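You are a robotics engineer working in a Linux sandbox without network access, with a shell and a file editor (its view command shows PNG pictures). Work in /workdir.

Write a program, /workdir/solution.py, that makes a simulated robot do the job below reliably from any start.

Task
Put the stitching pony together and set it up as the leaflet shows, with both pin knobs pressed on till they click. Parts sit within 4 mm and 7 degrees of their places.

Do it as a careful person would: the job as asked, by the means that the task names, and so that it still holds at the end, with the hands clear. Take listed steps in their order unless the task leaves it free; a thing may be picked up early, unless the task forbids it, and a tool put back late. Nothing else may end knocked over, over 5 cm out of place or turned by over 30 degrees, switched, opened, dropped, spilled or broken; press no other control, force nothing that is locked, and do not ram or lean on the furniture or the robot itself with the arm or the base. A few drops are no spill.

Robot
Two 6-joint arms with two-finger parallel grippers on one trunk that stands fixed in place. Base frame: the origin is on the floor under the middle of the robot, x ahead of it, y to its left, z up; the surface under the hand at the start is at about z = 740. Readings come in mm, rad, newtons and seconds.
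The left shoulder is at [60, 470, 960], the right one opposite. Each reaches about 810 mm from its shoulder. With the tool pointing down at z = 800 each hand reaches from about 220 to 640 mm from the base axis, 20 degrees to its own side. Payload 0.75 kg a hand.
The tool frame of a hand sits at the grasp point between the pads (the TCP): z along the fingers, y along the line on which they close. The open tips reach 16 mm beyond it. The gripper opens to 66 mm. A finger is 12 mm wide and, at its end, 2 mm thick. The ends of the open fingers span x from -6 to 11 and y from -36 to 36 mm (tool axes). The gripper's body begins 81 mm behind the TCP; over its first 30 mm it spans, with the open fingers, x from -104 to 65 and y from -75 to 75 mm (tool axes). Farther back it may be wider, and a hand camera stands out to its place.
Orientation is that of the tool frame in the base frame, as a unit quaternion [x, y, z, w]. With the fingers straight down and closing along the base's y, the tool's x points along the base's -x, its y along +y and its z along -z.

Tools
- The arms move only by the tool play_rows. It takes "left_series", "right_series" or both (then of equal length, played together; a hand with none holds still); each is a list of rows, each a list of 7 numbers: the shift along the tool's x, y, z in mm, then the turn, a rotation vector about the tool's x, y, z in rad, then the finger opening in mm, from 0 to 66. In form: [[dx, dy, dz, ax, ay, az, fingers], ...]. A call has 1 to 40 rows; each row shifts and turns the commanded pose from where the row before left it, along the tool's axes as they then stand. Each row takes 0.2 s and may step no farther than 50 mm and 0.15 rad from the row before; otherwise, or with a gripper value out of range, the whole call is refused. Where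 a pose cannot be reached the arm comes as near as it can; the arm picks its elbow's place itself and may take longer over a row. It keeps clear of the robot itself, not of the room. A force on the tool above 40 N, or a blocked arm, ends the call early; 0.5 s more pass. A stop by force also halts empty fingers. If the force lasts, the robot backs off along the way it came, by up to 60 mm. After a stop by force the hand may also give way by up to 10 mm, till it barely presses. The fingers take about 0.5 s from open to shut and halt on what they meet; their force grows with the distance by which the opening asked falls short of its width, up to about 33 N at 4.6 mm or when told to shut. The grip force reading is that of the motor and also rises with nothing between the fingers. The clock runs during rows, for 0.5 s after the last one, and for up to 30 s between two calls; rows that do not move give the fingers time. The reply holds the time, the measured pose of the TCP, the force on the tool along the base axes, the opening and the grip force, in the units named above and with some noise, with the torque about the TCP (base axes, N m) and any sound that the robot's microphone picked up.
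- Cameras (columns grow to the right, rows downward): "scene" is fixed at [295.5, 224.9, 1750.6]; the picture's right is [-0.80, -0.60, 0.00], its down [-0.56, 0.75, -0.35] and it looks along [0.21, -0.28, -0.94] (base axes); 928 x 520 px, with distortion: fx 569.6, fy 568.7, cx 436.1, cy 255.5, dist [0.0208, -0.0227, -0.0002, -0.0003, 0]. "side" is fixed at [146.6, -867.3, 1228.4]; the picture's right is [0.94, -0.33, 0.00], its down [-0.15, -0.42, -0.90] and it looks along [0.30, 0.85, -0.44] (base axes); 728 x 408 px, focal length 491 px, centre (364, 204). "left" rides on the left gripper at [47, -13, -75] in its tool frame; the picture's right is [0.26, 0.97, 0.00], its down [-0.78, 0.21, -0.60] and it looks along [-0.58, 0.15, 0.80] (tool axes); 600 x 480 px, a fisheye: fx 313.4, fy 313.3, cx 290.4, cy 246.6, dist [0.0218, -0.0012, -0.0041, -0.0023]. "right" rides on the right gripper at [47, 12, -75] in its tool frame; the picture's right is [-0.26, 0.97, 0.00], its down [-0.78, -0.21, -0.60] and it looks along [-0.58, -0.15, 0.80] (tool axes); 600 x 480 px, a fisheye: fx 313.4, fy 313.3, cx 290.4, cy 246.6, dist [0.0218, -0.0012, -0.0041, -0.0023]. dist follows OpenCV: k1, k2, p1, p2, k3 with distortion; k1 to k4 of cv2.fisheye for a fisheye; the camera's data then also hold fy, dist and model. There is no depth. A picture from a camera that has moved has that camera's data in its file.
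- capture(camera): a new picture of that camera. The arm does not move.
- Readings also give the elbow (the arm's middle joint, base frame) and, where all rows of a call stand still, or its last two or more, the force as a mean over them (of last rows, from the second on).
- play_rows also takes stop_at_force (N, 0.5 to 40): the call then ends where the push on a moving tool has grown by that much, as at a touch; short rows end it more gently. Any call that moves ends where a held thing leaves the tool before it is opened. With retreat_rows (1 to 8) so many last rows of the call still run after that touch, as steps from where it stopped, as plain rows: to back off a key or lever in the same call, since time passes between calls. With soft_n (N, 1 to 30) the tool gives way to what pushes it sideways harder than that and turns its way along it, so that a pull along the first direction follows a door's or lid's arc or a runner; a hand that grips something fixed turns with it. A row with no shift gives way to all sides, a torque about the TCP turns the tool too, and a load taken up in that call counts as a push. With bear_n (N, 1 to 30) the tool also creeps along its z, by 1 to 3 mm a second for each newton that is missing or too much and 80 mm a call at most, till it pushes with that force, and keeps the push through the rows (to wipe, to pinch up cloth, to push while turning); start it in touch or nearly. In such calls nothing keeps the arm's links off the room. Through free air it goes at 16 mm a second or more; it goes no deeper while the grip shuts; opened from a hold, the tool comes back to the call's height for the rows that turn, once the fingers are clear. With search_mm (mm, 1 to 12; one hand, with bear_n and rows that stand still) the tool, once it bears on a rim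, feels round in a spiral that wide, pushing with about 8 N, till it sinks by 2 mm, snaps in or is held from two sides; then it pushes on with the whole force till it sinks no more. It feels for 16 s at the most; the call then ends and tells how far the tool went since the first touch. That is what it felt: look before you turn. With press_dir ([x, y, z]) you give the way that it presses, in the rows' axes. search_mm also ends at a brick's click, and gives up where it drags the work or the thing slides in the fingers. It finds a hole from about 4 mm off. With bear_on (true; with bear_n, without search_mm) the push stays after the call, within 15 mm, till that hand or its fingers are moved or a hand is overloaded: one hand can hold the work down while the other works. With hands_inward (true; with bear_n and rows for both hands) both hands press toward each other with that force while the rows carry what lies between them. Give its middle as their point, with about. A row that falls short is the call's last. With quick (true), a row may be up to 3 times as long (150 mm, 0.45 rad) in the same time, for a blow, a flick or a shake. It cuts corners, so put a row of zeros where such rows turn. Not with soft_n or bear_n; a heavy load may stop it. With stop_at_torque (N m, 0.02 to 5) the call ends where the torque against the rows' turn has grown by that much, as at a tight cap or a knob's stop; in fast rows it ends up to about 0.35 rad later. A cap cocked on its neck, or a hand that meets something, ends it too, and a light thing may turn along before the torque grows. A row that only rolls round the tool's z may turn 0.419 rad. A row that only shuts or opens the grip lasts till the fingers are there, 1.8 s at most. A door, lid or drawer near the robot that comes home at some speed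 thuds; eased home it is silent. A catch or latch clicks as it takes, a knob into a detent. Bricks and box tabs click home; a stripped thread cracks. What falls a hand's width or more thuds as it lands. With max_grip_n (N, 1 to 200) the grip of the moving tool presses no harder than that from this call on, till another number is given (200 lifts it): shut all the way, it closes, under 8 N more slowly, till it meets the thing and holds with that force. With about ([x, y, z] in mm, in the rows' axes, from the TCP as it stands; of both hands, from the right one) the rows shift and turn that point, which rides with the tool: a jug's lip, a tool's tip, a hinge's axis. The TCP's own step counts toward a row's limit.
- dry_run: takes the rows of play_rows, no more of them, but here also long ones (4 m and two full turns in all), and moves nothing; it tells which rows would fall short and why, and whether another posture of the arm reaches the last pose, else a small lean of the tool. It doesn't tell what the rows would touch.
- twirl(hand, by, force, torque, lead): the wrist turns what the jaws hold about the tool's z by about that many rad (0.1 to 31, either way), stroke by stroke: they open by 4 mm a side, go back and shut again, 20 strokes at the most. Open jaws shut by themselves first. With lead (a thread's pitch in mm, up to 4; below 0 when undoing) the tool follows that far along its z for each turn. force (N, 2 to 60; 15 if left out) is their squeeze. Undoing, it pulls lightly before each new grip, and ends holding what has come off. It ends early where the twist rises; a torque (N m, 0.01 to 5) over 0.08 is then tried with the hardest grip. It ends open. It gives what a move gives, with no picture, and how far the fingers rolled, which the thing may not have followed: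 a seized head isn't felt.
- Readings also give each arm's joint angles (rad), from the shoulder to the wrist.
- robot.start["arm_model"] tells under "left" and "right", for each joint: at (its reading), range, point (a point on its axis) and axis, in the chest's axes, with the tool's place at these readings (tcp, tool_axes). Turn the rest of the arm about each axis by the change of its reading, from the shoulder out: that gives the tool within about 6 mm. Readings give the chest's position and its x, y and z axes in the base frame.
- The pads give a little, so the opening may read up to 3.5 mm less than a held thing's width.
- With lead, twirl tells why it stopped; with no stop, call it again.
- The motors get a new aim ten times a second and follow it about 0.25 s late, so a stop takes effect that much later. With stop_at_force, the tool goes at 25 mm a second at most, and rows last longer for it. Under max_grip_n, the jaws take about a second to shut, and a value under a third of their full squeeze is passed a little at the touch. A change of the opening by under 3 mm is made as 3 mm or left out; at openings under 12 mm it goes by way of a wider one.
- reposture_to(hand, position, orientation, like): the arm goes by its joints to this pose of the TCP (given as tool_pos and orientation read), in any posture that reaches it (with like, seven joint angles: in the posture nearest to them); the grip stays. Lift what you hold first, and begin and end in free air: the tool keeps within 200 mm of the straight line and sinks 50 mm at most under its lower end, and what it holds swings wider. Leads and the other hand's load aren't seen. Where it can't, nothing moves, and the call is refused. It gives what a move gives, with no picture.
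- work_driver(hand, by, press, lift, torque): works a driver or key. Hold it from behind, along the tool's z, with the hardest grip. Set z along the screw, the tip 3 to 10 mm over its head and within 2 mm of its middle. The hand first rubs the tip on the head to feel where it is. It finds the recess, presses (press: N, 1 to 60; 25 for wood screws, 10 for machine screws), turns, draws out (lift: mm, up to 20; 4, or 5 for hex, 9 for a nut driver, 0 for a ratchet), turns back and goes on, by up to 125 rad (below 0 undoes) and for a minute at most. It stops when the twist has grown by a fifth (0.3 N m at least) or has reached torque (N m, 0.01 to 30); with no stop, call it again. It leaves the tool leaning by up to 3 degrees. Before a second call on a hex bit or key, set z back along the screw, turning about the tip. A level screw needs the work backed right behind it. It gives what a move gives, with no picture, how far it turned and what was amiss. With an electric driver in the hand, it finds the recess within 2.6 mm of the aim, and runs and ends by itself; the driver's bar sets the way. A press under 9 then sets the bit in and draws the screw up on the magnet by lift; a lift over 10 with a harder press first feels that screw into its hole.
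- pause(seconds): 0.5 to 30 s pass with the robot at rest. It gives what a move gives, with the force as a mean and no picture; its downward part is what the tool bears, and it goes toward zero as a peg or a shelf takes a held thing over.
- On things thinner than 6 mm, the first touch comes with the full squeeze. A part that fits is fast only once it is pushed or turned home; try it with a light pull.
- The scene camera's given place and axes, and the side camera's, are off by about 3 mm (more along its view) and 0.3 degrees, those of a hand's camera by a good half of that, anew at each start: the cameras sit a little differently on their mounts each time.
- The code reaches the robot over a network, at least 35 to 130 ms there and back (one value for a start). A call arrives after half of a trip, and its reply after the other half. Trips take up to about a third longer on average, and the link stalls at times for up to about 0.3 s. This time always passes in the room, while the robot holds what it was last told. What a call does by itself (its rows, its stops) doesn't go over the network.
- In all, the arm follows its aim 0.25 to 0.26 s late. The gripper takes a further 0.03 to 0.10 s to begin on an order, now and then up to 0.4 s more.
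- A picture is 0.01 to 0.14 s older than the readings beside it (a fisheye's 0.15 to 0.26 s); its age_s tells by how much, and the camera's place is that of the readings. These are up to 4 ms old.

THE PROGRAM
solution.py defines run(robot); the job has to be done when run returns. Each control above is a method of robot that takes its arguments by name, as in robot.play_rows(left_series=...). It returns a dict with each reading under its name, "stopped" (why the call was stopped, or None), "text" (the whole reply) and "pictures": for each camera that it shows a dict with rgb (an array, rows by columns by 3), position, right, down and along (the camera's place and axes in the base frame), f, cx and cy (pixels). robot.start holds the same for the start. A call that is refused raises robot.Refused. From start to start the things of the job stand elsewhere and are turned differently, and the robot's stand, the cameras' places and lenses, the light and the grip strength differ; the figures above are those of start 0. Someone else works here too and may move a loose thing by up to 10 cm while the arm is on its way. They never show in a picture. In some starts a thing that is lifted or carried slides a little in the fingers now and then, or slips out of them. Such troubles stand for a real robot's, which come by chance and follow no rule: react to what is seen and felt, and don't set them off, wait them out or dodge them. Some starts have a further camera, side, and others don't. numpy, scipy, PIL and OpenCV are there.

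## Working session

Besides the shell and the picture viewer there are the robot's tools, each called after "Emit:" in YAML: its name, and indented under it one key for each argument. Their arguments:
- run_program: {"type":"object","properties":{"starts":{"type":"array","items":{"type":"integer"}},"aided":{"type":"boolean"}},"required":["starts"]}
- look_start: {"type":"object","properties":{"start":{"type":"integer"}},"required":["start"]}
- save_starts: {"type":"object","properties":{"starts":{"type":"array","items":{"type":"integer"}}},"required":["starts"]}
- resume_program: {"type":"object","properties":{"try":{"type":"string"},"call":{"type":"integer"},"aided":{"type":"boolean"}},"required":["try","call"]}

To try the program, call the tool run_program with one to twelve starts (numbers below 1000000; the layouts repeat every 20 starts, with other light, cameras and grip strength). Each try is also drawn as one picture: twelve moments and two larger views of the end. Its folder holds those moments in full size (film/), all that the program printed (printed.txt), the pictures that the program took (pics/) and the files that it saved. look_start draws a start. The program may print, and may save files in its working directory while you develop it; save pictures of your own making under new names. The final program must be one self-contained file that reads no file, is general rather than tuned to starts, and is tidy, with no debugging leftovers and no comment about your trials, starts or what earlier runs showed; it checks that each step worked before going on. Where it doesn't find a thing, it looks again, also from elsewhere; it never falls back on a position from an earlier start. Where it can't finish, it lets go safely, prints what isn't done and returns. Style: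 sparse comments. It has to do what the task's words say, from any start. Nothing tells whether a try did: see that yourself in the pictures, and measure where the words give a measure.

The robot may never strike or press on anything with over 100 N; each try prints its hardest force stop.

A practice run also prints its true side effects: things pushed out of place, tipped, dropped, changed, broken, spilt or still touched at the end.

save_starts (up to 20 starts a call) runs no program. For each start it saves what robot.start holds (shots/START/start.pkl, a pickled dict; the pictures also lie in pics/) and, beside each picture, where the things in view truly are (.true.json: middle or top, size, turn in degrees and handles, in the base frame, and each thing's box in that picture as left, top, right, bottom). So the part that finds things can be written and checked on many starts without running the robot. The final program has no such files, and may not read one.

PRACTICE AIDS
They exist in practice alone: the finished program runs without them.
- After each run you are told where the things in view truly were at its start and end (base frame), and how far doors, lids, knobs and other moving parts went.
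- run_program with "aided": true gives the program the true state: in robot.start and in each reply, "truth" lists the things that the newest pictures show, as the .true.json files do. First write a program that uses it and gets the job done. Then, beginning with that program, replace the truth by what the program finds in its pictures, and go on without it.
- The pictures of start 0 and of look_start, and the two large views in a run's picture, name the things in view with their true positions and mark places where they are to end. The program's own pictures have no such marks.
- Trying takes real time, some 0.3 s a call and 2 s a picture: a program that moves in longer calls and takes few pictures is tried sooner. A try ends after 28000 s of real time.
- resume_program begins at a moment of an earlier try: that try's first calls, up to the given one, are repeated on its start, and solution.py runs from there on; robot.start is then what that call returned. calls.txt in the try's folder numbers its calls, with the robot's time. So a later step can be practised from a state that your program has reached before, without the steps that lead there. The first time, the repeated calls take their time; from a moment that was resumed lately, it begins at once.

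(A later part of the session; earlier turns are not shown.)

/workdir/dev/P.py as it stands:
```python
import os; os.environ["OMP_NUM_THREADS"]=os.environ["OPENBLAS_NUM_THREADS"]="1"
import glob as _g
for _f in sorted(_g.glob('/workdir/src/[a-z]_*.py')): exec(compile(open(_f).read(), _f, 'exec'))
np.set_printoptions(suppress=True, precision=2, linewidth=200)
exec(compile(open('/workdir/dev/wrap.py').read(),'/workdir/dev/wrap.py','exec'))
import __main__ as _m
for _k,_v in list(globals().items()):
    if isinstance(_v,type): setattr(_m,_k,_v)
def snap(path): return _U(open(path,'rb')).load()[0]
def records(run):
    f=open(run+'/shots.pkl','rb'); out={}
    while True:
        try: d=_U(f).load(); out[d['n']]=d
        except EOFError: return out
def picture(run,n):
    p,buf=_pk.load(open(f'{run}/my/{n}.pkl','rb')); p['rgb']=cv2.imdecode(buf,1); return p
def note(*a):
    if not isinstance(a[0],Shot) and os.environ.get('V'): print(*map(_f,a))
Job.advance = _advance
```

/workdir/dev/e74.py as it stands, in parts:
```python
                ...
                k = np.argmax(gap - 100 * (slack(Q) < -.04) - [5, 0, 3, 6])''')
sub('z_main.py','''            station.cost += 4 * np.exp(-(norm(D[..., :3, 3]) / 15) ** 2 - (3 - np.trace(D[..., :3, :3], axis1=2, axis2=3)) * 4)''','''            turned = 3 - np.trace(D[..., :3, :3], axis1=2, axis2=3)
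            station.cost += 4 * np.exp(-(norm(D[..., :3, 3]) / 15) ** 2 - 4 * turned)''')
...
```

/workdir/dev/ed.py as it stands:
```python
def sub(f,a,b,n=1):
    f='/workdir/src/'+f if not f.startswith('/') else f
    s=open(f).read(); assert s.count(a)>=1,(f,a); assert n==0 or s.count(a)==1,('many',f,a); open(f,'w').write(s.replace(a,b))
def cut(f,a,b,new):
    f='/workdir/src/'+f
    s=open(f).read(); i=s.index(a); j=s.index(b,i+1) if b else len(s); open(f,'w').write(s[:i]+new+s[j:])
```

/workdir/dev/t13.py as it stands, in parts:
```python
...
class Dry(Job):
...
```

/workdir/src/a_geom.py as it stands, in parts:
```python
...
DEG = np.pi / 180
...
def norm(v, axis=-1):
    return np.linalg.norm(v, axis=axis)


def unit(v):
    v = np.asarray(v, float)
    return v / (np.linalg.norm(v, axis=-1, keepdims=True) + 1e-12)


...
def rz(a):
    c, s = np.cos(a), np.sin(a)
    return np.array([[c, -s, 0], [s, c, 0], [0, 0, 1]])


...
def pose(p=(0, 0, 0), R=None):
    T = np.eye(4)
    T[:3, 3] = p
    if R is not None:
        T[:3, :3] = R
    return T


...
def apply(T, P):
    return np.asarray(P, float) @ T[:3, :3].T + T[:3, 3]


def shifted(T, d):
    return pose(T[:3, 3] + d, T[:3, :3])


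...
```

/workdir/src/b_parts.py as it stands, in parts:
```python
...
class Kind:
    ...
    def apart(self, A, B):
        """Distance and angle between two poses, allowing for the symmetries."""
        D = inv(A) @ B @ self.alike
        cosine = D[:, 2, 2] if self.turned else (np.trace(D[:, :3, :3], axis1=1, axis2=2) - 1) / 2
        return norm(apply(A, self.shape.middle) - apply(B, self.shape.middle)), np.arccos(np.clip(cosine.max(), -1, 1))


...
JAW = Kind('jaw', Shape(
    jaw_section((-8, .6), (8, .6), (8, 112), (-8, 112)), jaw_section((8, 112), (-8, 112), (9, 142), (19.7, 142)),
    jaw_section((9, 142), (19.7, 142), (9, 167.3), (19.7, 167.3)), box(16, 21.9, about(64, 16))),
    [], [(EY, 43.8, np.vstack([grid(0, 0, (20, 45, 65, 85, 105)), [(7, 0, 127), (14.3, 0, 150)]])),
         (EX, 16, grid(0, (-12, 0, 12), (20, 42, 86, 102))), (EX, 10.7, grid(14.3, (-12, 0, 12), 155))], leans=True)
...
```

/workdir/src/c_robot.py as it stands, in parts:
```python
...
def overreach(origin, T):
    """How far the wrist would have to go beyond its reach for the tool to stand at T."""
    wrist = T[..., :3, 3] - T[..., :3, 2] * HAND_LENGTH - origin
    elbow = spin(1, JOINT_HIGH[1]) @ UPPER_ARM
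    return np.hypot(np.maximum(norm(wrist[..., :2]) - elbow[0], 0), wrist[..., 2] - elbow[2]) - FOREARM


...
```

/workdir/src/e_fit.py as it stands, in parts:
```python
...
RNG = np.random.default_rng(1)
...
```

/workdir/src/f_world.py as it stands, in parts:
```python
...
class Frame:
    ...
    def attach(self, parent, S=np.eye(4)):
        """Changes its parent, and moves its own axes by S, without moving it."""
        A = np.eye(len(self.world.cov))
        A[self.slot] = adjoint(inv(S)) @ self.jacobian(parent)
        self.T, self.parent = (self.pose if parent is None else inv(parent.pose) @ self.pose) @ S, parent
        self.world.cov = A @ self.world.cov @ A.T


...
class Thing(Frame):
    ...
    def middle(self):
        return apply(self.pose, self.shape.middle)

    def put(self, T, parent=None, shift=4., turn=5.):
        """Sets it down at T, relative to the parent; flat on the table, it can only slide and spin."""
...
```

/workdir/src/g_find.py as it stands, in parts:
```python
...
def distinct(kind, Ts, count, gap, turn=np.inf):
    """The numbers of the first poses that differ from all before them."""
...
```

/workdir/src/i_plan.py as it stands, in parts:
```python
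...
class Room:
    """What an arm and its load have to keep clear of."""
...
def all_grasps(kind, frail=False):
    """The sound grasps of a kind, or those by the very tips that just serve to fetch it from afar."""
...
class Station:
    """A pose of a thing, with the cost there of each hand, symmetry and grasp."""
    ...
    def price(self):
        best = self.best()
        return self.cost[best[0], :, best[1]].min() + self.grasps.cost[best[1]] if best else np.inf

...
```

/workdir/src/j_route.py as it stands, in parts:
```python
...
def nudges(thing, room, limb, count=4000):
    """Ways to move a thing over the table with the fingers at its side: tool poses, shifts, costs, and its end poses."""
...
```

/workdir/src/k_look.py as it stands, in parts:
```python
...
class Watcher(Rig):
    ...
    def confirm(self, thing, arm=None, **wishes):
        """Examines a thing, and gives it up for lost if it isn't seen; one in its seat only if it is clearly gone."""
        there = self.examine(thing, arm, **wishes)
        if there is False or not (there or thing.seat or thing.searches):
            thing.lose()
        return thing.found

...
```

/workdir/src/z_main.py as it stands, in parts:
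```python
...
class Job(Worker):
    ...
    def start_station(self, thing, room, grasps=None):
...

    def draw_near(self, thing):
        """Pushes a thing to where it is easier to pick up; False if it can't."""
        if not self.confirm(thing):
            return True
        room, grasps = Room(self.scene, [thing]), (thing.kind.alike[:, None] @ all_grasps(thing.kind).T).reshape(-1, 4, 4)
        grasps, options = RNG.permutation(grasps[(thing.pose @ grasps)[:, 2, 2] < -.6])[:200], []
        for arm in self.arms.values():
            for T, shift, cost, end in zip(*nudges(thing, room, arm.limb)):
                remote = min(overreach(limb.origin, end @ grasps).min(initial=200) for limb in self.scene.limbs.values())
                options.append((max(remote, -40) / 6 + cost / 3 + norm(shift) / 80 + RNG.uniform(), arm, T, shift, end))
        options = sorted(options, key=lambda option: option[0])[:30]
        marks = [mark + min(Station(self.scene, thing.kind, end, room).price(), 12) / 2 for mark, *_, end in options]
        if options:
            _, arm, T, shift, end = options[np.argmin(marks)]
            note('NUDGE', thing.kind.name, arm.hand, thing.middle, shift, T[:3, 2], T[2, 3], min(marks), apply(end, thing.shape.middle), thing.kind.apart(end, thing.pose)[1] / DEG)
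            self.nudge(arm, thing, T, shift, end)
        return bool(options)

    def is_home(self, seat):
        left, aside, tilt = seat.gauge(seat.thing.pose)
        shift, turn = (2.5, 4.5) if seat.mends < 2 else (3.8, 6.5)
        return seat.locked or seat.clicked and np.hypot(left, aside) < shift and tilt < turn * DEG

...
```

View /workdir/v/b.png

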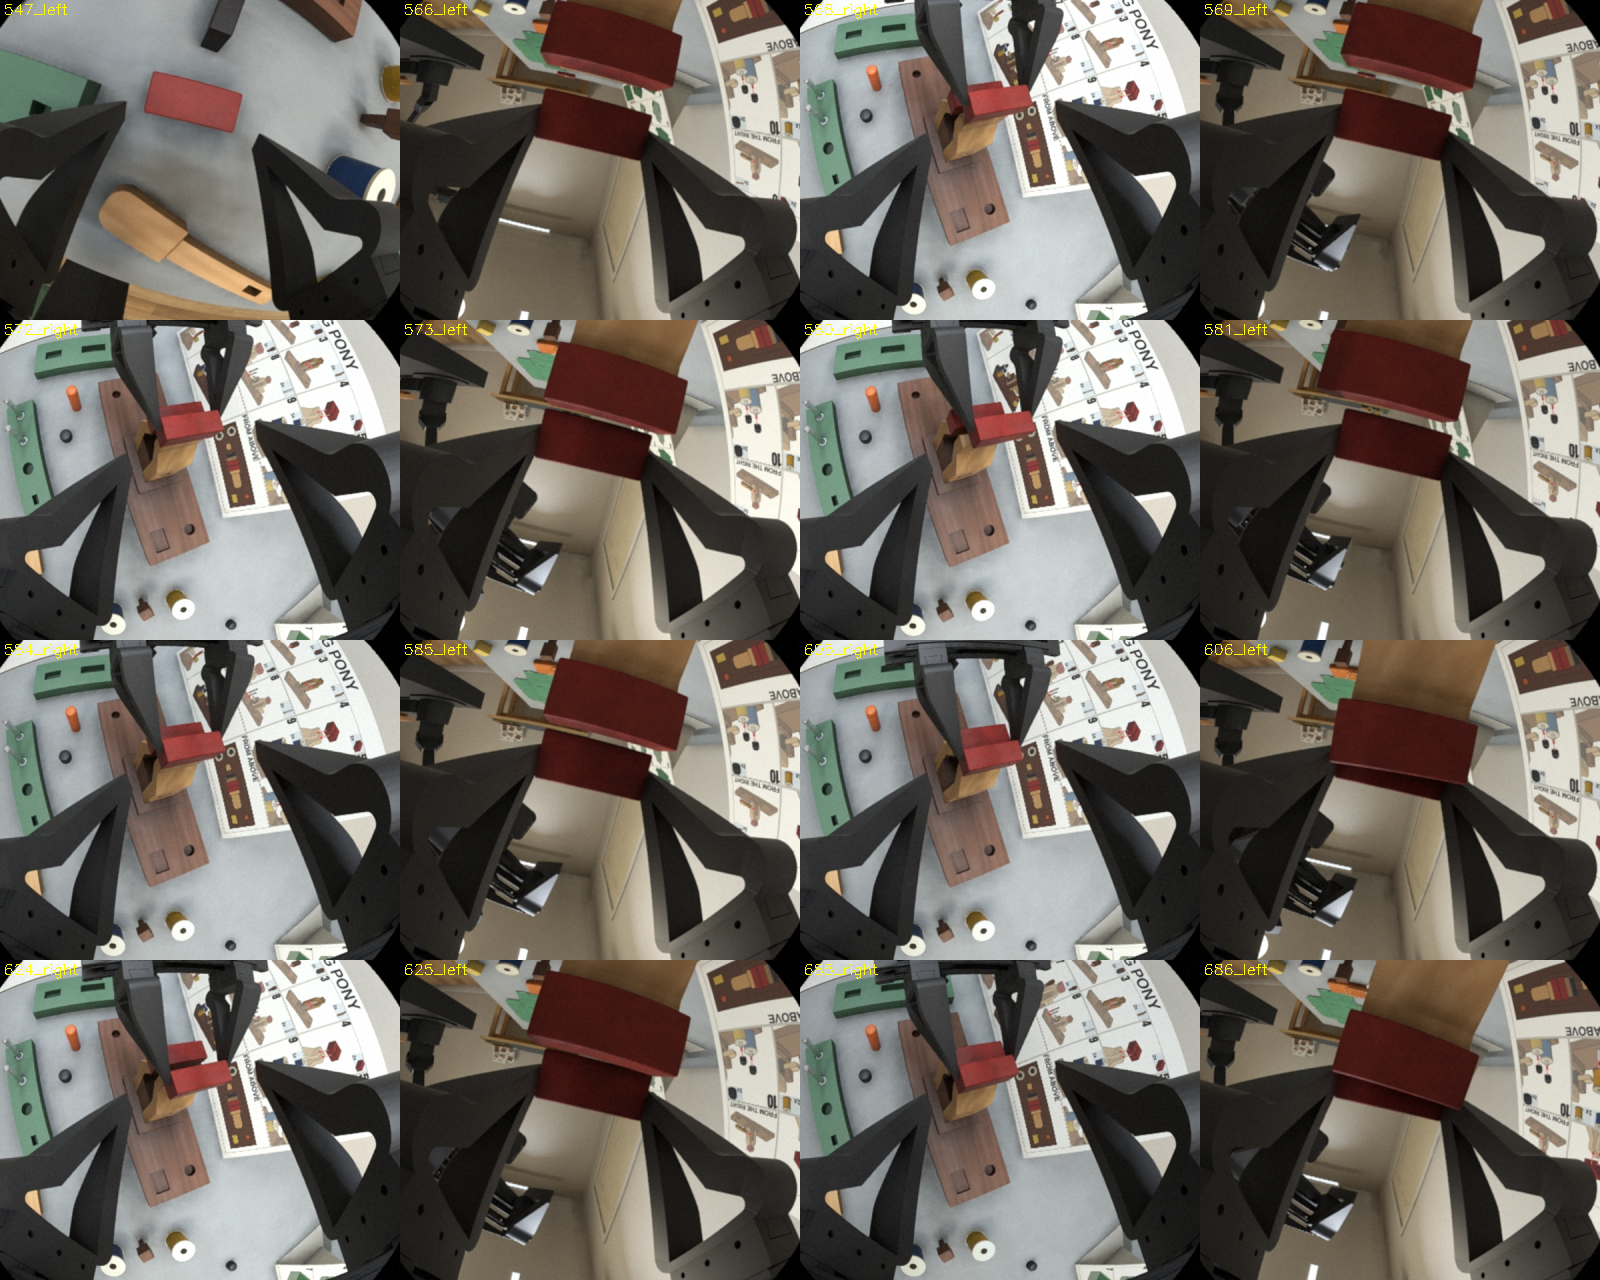

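View /workdir/v/a.png

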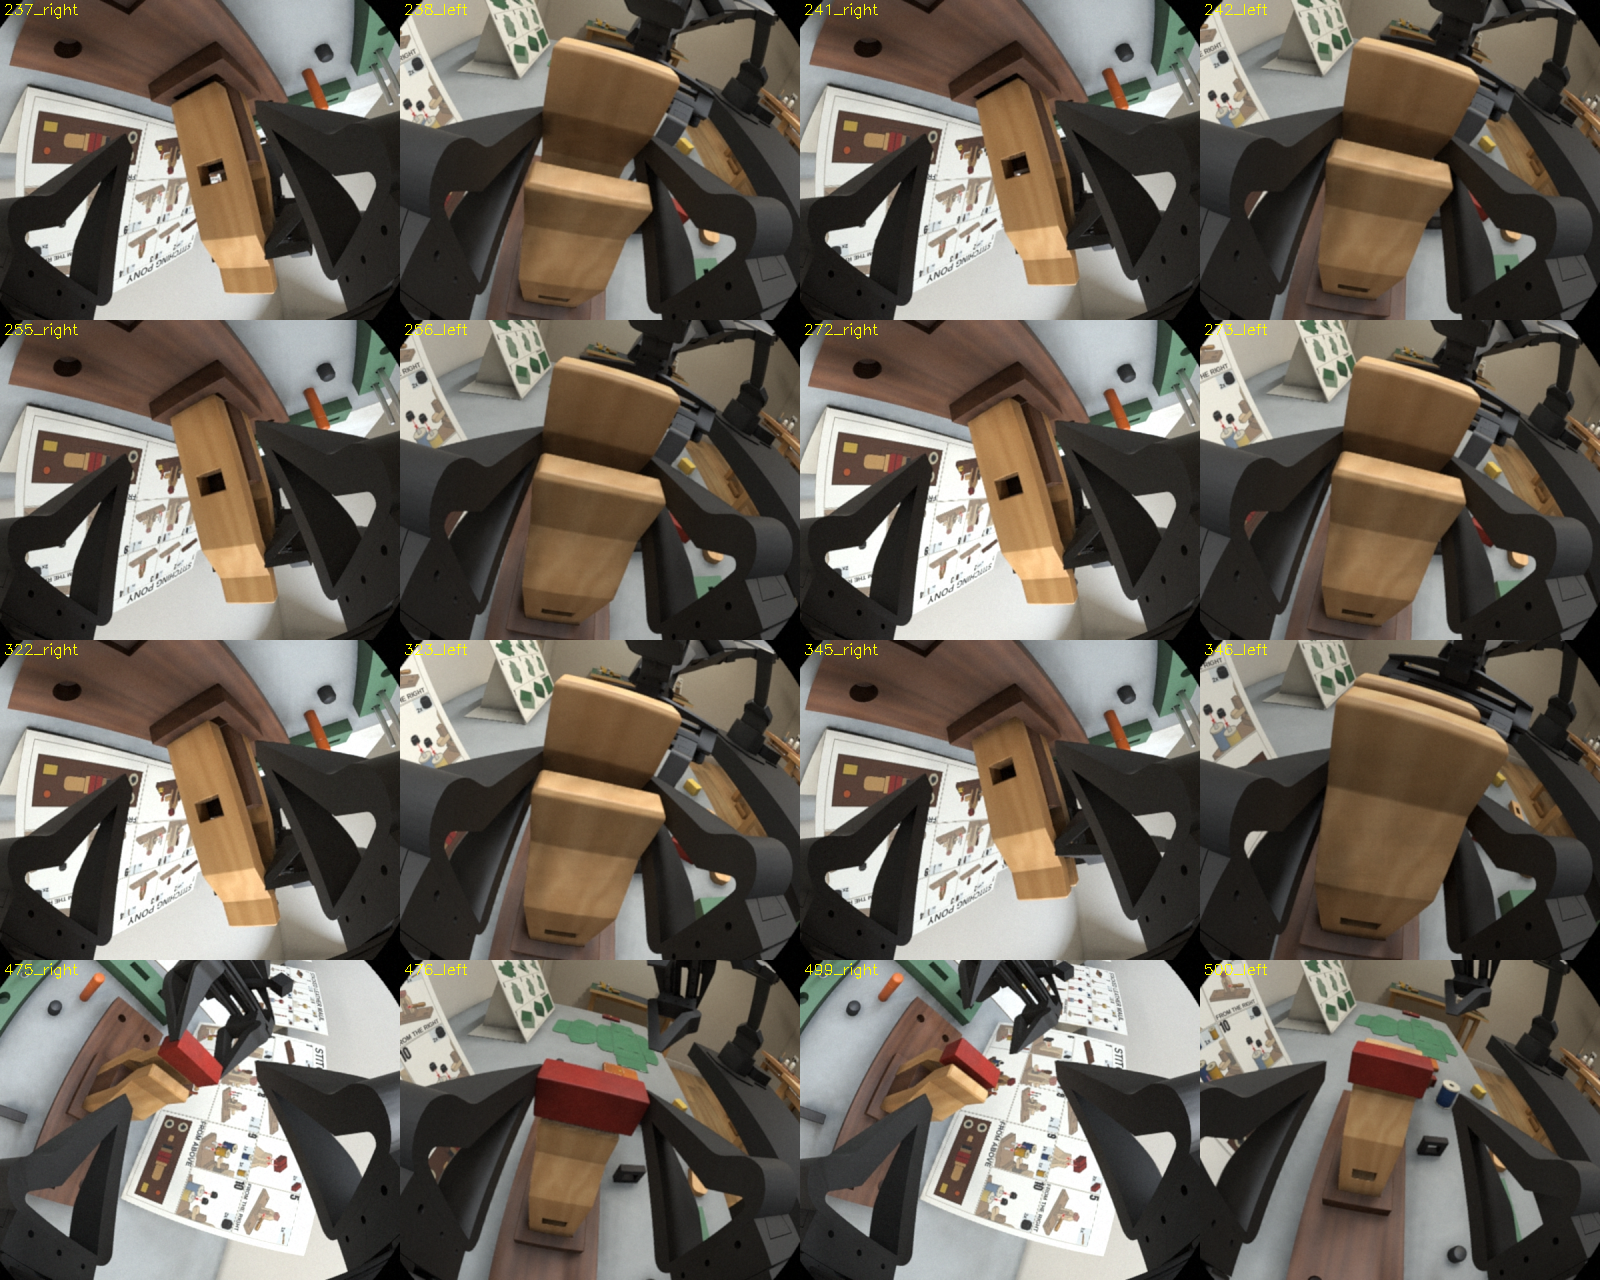

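```bash
cd /workdir/dev; cat sv.py; cat > t37.py <<'EOF'
from t13 import *
import sys
for s in map(int,sys.argv[1:]):
    job=Dry(s); W=job.scene
    for th in W.parts:
        if th.kind is JAW:
            room=Room(W,[th])
            t=time.time()
            p=[job.start_station(th,room,all_grasps(JAW,f)).price() for f in (False,True)]
            ax=th.pose[:3,2]; print(s,th.middle.round(),'axis',ax.round(2),'up',th.pose[2,:3].round(2),np.round(p,1),round(time.time()-t,1))
EOF
python3 t37.py 1 9 10 0 2 3 4 5 6 7 8 11 12 13 14 15 16 17 18 19
```

```text
from P import *
import pickle, glob, json, time
SH={'left':np.array([60.,470,960]),'right':np.array([60.,-470,960])}
def load(s): return pickle.load(open(glob.glob(f'/workdir/runs/01[01]_start{s}/log.pkl')[0],'rb'))
def truth(s): return json.load(open(f'/workdir/shots/{s % 20}/pics/000_scene.true.json'))['things']
def shots(s, W=None):
    W = W or Scene(SH); out=[]
    for name,pic,rd in load(s):
        for h,(q,w) in rd.items(): W.limbs[h].read(q,w)
        out.append(Shot(W,name,pic))
    return W,out
def draw(shot, bodies, scale=1., blockers=False, label=None, colours=None):
    im=cv2.resize(shot.rgb[:,:,::-1],None,fx=scale,fy=scale,interpolation=cv2.INTER_CUBIC)
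    for k in range(len(bodies)):
        o=Outline(shot,shot.pose,bodies,k,3/scale,shot.blockers)
        if len(o.index):
            for u,v in (shot.lens.project(apply(inv(shot.pose)@bodies[k][1],o.points))+.5)*scale-.5: cv2.circle(im,(int(u*16),int(v*16)),11,colours[k] if colours else (255,255,0),-1,cv2.LINE_AA,4)
    if blockers:
        m=np.zeros(shot.rgb.shape[:2],np.uint8)
        for sh,T in shot.blockers: silhouette(shot,shot.pose,sh,T,m,1)
        m=cv2.resize(m,im.shape[1::-1],interpolation=cv2.INTER_NEAREST); im[cv2.morphologyEx(m,cv2.MORPH_GRADIENT,np.ones((2,2),np.uint8))>0]=(0,255,255)
    if label is not None: cv2.putText(im,str(label),(5,20),0,.7,(0,255,255),2)
    return im
def sheet(ims,cols,fn,size=None):
    h=max(i.shape[0] for i in ims); w=max(i.shape[1] for i in ims)
    if size: w,h=size; ims=[cv2.resize(i,None,fx=min(w/i.shape[1],h/i.shape[0]),fy=min(w/i.shape[1],h/i.shape[0]),interpolation=cv2.INTER_AREA)[:h,:w] for i in ims]
    ims=[np.pad(i,((0,h-i.shape[0]),(0,w-i.shape[1]),(0,0))) for i in ims]
    while len(ims)%cols: ims.append(ims[0]*0)
    cv2.imwrite(fn,np.vstack([np.hstack(ims[i:i+cols]) for i in range(0,len(ims),cols)]))
KINDS={k.name:k for k in (BASE,RACK,TRAY,BAR,JAW,SPACER,COVER,BLUE_REEL,GOLD_REEL,NEEDLE_CASE,WAX,WEDGE,WASHER,KNOB,PIN,LEAFLET)}
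def world(s):
    d=pickle.load(open(f'/workdir/dev/w{s}.pkl','rb')); W=Scene(SH); W.edge,W.clutter,W.unsafe=d['edge'],d['clutter'],d['unsafe']
    for k,(n,T) in enumerate(d['things']): (W.things[k] if k<19 else W.add(KINDS[n])).put(T)
    for h,(a,z,c) in d['limbs'].items(): l=W.limbs[h]; l.shoulder.T,l.joints.zeros,l.camera.T=a,z,c
    return W
def plan_view(W,extra=(),k=.36,label=''):
    im=np.full((int(760*k),int(1400*k),3),200,np.uint8); px=lambda P: np.int32(np.c_[(720-P[:,1])*k,(960-P[:,0])*k])
    for P,c in ((W.unsafe,(170,170,170)),(W.clutter,(255,0,255))):
        for u,v in px(P): cv2.circle(im,(int(u),int(v)),1,c,-1)
    cols=[(20,50,110),(60,160,230),(0,0,230),(0,0,0),(120,120,120),(255,255,255),(230,0,0),(0,130,130),(0,90,255),(0,230,230),(0,160,0)]
    for sh,T in sorted(W.bodies()+list(extra),key=lambda b:apply(b[1],b[0].middle)[2]-1000*(b[0] is LEAFLET.shape)):
        for p in sh.pieces:
            if p.mat is not None: cv2.fillConvexPoly(im,cv2.convexHull(px(apply(T,p.verts))),cols[sh.mats[1] if len(sh.mats)==4 and sh.mats[0]==CREAM else p.mat])
    cv2.line(im,(0,int((960-W.edge[0])*k)),(2000,int((960-W.edge[0])*k)),(0,0,0)); cv2.putText(im,str(label),(5,20),0,.7,(0,0,200),2); return im
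1 [663.00 230.00 749.00] axis [0.47 0.88 0.08] up [-1.00  0.00  0.08] [inf inf] 1.6
1 [257.00 177.00 754.00] axis [-0.01 -1.00  0.00] up [ 1.00 -0.00  0.00] [0.80 1.80] 0.6
9 [632.00 117.00 754.00] axis [-0.02 -1.00  0.00] up [1.00 0.00 0.00] [inf inf] 0.0
9 [716.00 347.00 754.00] axis [0.28 0.96 0.00] up [ 1.00 -0.00  0.00] [inf inf] 0.0
10 [544.00 395.00 749.00] axis [0.97 0.21 0.08] up [-1.00  0.00  0.08] [0.30 0.80] 0.1
10 [767.00 347.00 754.00] axis [-0.55 -0.83  0.00] up [1.00 0.00 0.00] [inf inf] 0.0
0 [432.00 203.00 767.00] axis [-0.12 -0.99  0.05] up [-1.00  0.02  0.05] [0.70 1.10] 0.4
0 [662.00  63.00 754.00] axis [ 0.39 -0.92  0.00] up [1.00 0.00 0.00] [4.60 4.90] 0.1
2 [365.00 325.00 754.00] axis [ 0.50 -0.87  0.00] up [1.00 0.00 0.00] [0.80 1.80] 0.4
2 [695.00 340.00 754.00] axis [-0.78  0.62  0.00] up [ 1.00 -0.00  0.00] [0.60 1.00] 0.1
3 [516.00 338.00 754.00] axis [-0.97  0.24  0.00] up [1.00 0.00 0.00] [0.80 1.70] 0.1
3 [283.00 254.00 754.00] axis [-0.55 -0.84  0.00] up [ 1.00 -0.00  0.00] [1.60 1.80] 0.7
4 [363.00 337.00 754.00] axis [-0.66 -0.75  0.00] up [1.00 0.00 0.00] [0.80 1.40] 0.3
4 [608.00 315.00 831.00] axis [ 0.00 -0.01  1.00] up [0.01 0.00 1.00] [0.00 0.00] 0.1
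5 [413.00 324.00 749.00] axis [-1.00  0.04  0.08] up [-1.00 -0.00  0.08] [4.30 4.40] 0.4
5 [621.00 313.00 754.00] axis [-0.06  1.00  0.00] up [ 1.00 -0.00  0.00] [0.60 1.00] 0.1
6 [302.00 349.00 754.00] axis [ 0.15 -0.99  0.00] up [ 1.00 -0.00  0.00] [2.00 2.10] 0.6
6 [470.00 442.00 766.00] axis [0.13 0.99 0.01] up [-1.00  0.00  0.01] [0.30 0.40] 0.1
7 [521.00 223.00 754.00] axis [1.00 0.04 0.00] up [ 1.00 -0.00  0.00] [4.40 6.10] 0.6
7 [629.00 -44.00 770.00] axis [ 0.94 -0.07  0.35] up [-0.94 -0.00  0.35] [ inf 4.90] 0.1
8 [611.00 138.00 758.00] axis [-0.04  1.00  0.05] up [ 1.00 -0.01  0.05] [0.80 1.00] 0.1
8 [511.00 329.00 758.00] axis [-0.96 -0.26  0.02] up [ 0.99 -0.10  0.02] [1.50 1.90] 0.3
11 [357.00 318.00 749.00] axis [-0.99 -0.10  0.08] up [-1.00  0.00  0.08] [inf inf] 0.7
11 [578.00 422.00 753.00] axis [-0.18  0.98  0.02] up [-1.00  0.01  0.02] [0.20 0.20] 0.1
12 [603.00 257.00 824.00] axis [-0.00  0.00  1.00] up [-0.00 -0.00  1.00] [0.00 0.00] 0.1
12 [618.00 116.00 824.00] axis [-0.00  0.00  1.00] up [-0.00 -0.00  1.00] [0.10 0.10] 0.1
13 [680.00 151.00 800.00] axis [ 0.69 -0.13  0.71] up [-0.70 -0.00  0.71] [0.20 1.40] 0.1
13 [353.00 532.00 754.00] axis [-0.88 -0.48  0.00] up [1.00 0.00 0.00] [0.90 1.70] 0.2
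14 [343.00 286.00 754.00] axis [ 0.85 -0.53  0.00] up [1.00 0.00 0.00] [0.90 2.00] 0.2
14 [446.00 397.00 775.00] axis [-0.93  0.09  0.37] up [-0.92  0.11  0.37] [0.20 0.60] 0.1
15 [425.00 232.00 767.00] axis [0.78 0.62 0.09] up [-0.99 -0.06  0.09] [0.50 0.90] 0.4
15 [466.00 287.00 754.00] axis [0.98 0.22 0.00] up [ 1.00 -0.00  0.00] [1.40 1.90] 0.3
16 [319.00 225.00 754.00] axis [-0.32  0.95  0.00] up [1.00 0.00 0.00] [0.80 1.70] 0.3
16 [574.00 434.00 749.00] axis [0.06 0.99 0.08] up [-1.00  0.00  0.08] [0.20 0.40] 0.1
17 [496.00 383.00 754.00] axis [0.99 0.14 0.00] up [ 1.00 -0.00  0.00] [1.00 2.00] 0.2
17 [634.00 383.00 824.00] axis [ 0.00 -0.00  1.00] up [-0.00 -0.00  1.00] [0.00 0.00] 0.1
18 [576.00 142.00 762.00] axis [-0.62  0.78  0.00] up [0.00 1.00 0.00] [0.00 0.00] 0.1
18 [477.00 269.00 766.00] axis [-0.00  1.00  0.01] up [-1.00  0.01  0.01] [0.70 1.00] 0.3
19 [647.00 249.00 802.00] axis [0.67 0.11 0.74] up [-0.67  0.00  0.74] [0.20 0.50] 0.1
19 [469.00 323.00 831.00] axis [-0.00  0.01  1.00] up [-0.01 -0.00  1.00] [0.00 0.00] 0.1
```

```bash
cd /workdir/dev; cat > t38.py <<'EOF'
"""closed-loop pushes with model noise: t38.py trials S:k[:dx,dy,turn] ..."""
from t13 import *
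import sys
N=np.random.default_rng(5)
class Sim(Dry):
    def nudge(self,arm,th,T,shift,end):
        m=apply(end,th.shape.middle); out=unit((m-arm.limb.origin)*[1,1,0])
        big=2.5 if N.uniform()<.15 else 1
        d=out*3.5+np.r_[N.normal(size=2)*[3,5]*big,0]; R=rz(N.normal()*4*big*DEG)
        th.put(pose(m+d-R@m,R)@end); th.nudged+=1; self.out.append(f'{th.middle[:2].round().astype(int)}')
for a in sys.argv[2:]:
    s,k,*mv=a.split(':'); res=[]
    for trial in range(int(sys.argv[1])):
        job=Sim(int(s)); W=job.scene; th=W.parts[int(k)]; t=time.time()
        if mv:
            dx,dy,tu=map(float,mv[0].split(',')); m=th.middle; R=rz(tu*DEG); th.put(pose(m+[dx,dy,0]-R@m,R)@th.pose)
        ok=False
        for n in range(9):
            room=Room(W,[th]); p=[job.start_station(th,room,all_grasps(th.kind,f)).price() for f in (False,True)]
            if p[0]<12 or p[1]<16: ok=True; break
            if n==8 or not job.draw_near(th): break
        print(a,ok,np.round(p,1),round(time.time()-t),' '.join(job.out),flush=True)
EOF
python3 - <<'EOF'
from t13 import *
for s in (1,9,10): print([(k,th.middle.round()) for k,th in enumerate(Dry(s).scene.parts[:3])])
EOF
(python3 t38.py 8 9:2 > /tmp/a.txt &  python3 t38.py 8 10:2 > /tmp/b.txt; wait); cat /tmp/a.txt /tmp/b.txt
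```

```text
[(0, array([ 301.00, -145.00,  747.00])), (1, array([663.00, 230.00, 749.00])), (2, array([257.00, 177.00, 754.00]))]
[(0, array([ 360.00, -268.00,  747.00])), (1, array([632.00, 117.00, 754.00])), (2, array([716.00, 347.00, 754.00]))]
[(0, array([ 387.00, -182.00,  747.00])), (1, array([544.00, 395.00, 749.00])), (2, array([767.00, 347.00, 754.00]))]
9:2 True [1.20 2.20] 5 [701 358] [705 386] [703 390]
9:2 True [0.60 0.90] 2 [712 374] [688 367]
9:2 True [ inf 7.00] 1 [753 321] [772 278]
9:2 True [ inf 4.50] 2 [753 314] [770 328] [772 307]
9:2 False [inf inf] 3 [713 285] [715 254] [712 231] [700 166] [697 123] [705  91] [707  64] [707  35]
9:2 True [ inf 8.80] 2 [770 330] [771 320] [797 361] [851 397]
9:2 True [0.80 1.10] 1 [696 351]
9:2 False [inf inf] 2 [768 337] [780 317] [820 351] [862 370]
10:2 True [1.40 1.60] 3 [798 393] [815 414]
10:2 True [1.80 1.90] 1 [797 376]
10:2 True [0.90 1.30] 1 [801 388] [790 394]
10:2 True [1.40 1.60] 1 [811 391] [819 397]
10:2 True [2.10 2.70] 1 [794 375]
10:2 True [1.50 1.60] 1 [803 380] [820 420]
10:2 True [2.20 2.70] 1 [793 369]
10:2 True [0.80 1.30] 1 [785 367] [782 386]
```

```bash
cd /workdir/dev; cat > e75.py <<'EOF'
from ed import *
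cut('z_main.py','    def draw_near(self, thing):','    def is_home','''    def pushes(self, thing, room, grasps, so_far):
        """Series of pushes, one longer than that so far, as (mark, effort, first push, end pose)."""
        _, spent, first, T = so_far
        stands, thing.T = thing.T, T
        ways = [(arm, *way) for arm in self.arms.values() for way in zip(*nudges(thing, room, arm.limb))]
        thing.T = stands
        for arm, tool, shift, cost, end in ways:
            effort = spent + 1 + cost / 3 + norm(shift) / 80 + RNG.uniform(0, .5)
            strayed = shifted(end, 6 * unit(tool[:3, 2] * [1, 1, 0]))
            remote = min(overreach(limb.origin, strayed @ grasps).min(initial=200) for limb in self.scene.limbs.values())
            yield max(remote, -40) / 6 + effort, effort, first or (arm, thing, tool, shift, end), strayed

    def draw_near(self, thing):
        """Makes the first of a few pushes that bring a thing to where it is easier to pick up; False if it can't."""
        if not self.confirm(thing):
            return True
        thing.attach(None)
        room, grasps = Room(self.scene, [thing]), (thing.kind.alike[:, None] @ all_grasps(thing.kind).T).reshape(-1, 4, 4)
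        grasps = RNG.permutation(grasps[(thing.pose @ grasps)[:, 2, 2] < -.6])[:200]
        leads, rated = [(0., 0., None, thing.T)] * 3, []
        for _ in range(4):
            series = sorted((way for lead in leads for way in self.pushes(thing, room, grasps, lead)), key=lambda way: way[0])
            ends = np.array([way[3] for way in series]).reshape(-1, 4, 4)
            rated += [(series[k][0] + min(Station(self.scene, thing.kind, ends[k], room).price(), 16) / 2, series[k][2])
                      for k in distinct(thing.kind, ends, 20, 8, 6 * DEG)]
            leads = [series[k] for k in distinct(thing.kind, ends, 8, 25, 15 * DEG)]
            if not rated or min(mark for mark, _ in rated) < -1:
                break
        if rated:
            mark, push = min(rated, key=lambda option: option[0])
            note('NUDGE', thing.kind.name, push[0].hand, thing.middle, push[3], push[2][:3, 2], push[2][2, 3], mark, _, apply(push[4], thing.shape.middle), thing.kind.apart(push[4], thing.pose)[1] / DEG)
            self.nudge(*push)
        return bool(rated)

''')
EOF
PYTHONPATH=. python3 e75.py; cat P.py; (python3 t38.py 12 9:2 > /tmp/a.txt &  python3 t38.py 4 10:2 9:1 1:1 > /tmp/b.txt; wait); cat /tmp/a.txt /tmp/b.txt
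```

```text
import os; os.environ["OMP_NUM_THREADS"]=os.environ["OPENBLAS_NUM_THREADS"]="1"
import glob as _g
for _f in sorted(_g.glob('/workdir/src/[a-z]_*.py')): exec(compile(open(_f).read(), _f, 'exec'))
np.set_printoptions(suppress=True, precision=2, linewidth=200)
exec(compile(open('/workdir/dev/wrap.py').read(),'/workdir/dev/wrap.py','exec'))
import __main__ as _m
for _k,_v in list(globals().items()):
    if isinstance(_v,type): setattr(_m,_k,_v)
def snap(path): return _U(open(path,'rb')).load()[0]
def records(run):
    f=open(run+'/shots.pkl','rb'); out={}
    while True:
        try: d=_U(f).load(); out[d['n']]=d
        except EOFError: return out
def picture(run,n):
    p,buf=_pk.load(open(f'{run}/my/{n}.pkl','rb')); p['rgb']=cv2.imdecode(buf,1); return p
def note(*a):
    if not isinstance(a[0],Shot) and os.environ.get('V'): print(*map(_f,a))
Job.advance = _advance
9:2 True [1.20 1.40] 41 [701 358] [703 381] [703 376]
9:2 True [ inf 5.80] 27 [708 303] [735 286]
9:2 True [1.20 1.40] 41 [726 388] [764 363] [762 348] [756 335]
9:2 True [0.60 1.10] 37 [701 349] [703 362] [686 380]
9:2 True [0.80 1.10] 21 [695 376] [686 377]
9:2 True [2.50 2.20] 19 [705 377]
9:2 True [ inf 5.00] 30 [738 300] [754 278] [776 290]
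9:2 True [0.90 1.20] 34 [709 327] [712 366] [702 362]
9:2 True [0.60 0.80] 19 [706 352] [688 370]
9:2 True [0.90 1.20] 17 [692 350]
9:2 True [0.90 1.40] 37 [709 342] [708 392] [698 382]
9:2 True [4.00 3.90] 35 [726 361] [741 376] [762 366]
10:2 True [1.20 1.60] 13 [798 393] [809 413]
10:2 True [2.00 2.10] 12 [809 385]
10:2 True [1.90 2.00] 14 [779 379]
10:2 True [2.20 2.80] 5 [779 383]
9:1 True [3.20 3.00] 3 [623 118]
9:1 True [3.40 3.10] 3 [623 104]
9:1 True [ inf 3.20] 3 [621 108]
9:1 True [3.70 3.50] 3 [621 105]
1:1 True [3.80 3.20] 2 [630 252]
1:1 True [2.50 2.50] 19 [704 233]
1:1 True [1.80 2.20] 19 [700 282]
1:1 True [1.30 1.70] 2 [634 276]
```

```bash
cd /workdir; ls; ls src dev runs; wc -l src/*.py
```

```text
dev
pics
runs
shots
solution.py
src
start0
v
dev:
F.sh
L.sh
P.py
__pycache__
armfit.py
ba.py
body.pkl
build.py
cfg.json
col.py
col2.py
col3.py
colours.pkl
e70.py
e71.py
e72.py
e73.py
e74.py
e75.py
ed.py
exp_body.py
exp_drop.py
exp_grasp.py
exp_leaf.py
exp_step.py
exp_w.py
f1.py
f2.py
f3.py
final_035.py.txt
fit1.py
fit2.py
fit3.py
fit4.py
fit5.py
fit6.py
fitfinger.py
fric.py
init.pkl
kin.py
par.py
rows.pkl
sheet.py
show.py
snap0.pkl
st2.pkl
st3.pkl
st4.pkl
st5.pkl
st6.pkl
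sv.py
t1.py
t10.py
t11.py
t12.py
t13.py
t14.py
t15.py
t16.py
t17.py
t18.py
t19.py
t2.py
t20.py
t21.py
t22.py
t23.py
t24.py
t25.py
t26.py
t27.py
t28.py
t29.py
t3.py
t30.py
t31.py
t32.py
t33.py
t34.py
t35.py
t36.py
t37.py
t38.py
t4.py
t5.py
t6.py
t7.py
t8.py
t9.py
w0.pkl
w1.pkl
w10.pkl
w11.pkl
w12.pkl
w13.pkl
w14.pkl
w15.pkl
w16.pkl
w17.pkl
w18.pkl
w19.pkl
w2.pkl
w3.pkl
w4.pkl
w5.pkl
w6.pkl
w7.pkl
w8.pkl
w9.pkl
wrap.py
zoom.py

runs:
003_start0
004_start8
005_start8
006_start8
007_start8
008_start0
008_start12
008_start2
009_start0
010_start0
010_start1
010_start2
010_start3
010_start4
010_start5
010_start6
010_start7
010_start8
010_start9
011_start10
011_start11
011_start12
011_start13
011_start14
011_start15
011_start16
011_start17
011_start18
011_start19
012_start21
012_start8
013_start21
013_start8
014_start8
015_start8
016_start28
016_start8
017_start8
018_start8
019_start21
019_start8
020_start28
020_start3
021_start3
022_start1
022_start10
022_start2
022_start4
023_start0
023_start2
023_start4
023_start7
024_start7
025_start4
026_start4
027_start4
028_start4
029_start24
029_start25
029_start26
029_start27
029_start31
029_start32
029_start33
029_start34
030_start2
030_start7
031_start1000
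031_start1002
031_start41
031_start43
031_start48
031_start49
031_start50
031_start57
032_start30
032_start35
032_start36
032_start37
032_start38
032_start39
032_start40
032_start42
033_start38
034_start44
034_start45
034_start46
034_start47
034_start51
034_start53
034_start54
034_start58
035_start52
035_start61
035_start63
035_start68
035_start69
035_start70
035_start76
035_start77

src:
a_geom.py
b_parts.py
c_robot.py
d_view.py
e_fit.py
f_world.py
g_find.py
h_arm.py
i_plan.py
j_route.py
k_look.py
l_handle.py
z_main.py
   321 src/a_geom.py
   175 src/b_parts.py
   103 src/c_robot.py
   151 src/d_view.py
   189 src/e_fit.py
   336 src/f_world.py
   273 src/g_find.py
   194 src/h_arm.py
   258 src/i_plan.py
   170 src/j_route.py
   171 src/k_look.py
   362 src/l_handle.py
   314 src/z_main.py
  3017 total
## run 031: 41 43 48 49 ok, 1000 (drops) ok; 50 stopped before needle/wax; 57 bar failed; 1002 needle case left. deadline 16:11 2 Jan
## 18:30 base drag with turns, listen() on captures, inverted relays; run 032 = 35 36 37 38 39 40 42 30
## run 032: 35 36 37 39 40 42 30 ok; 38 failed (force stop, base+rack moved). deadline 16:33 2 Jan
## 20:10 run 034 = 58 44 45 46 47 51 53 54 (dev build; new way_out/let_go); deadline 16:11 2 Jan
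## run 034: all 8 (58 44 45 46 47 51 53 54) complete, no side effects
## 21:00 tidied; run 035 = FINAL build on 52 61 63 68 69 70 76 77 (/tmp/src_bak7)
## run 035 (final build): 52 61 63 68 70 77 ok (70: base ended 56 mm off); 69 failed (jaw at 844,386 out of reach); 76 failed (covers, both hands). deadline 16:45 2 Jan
```

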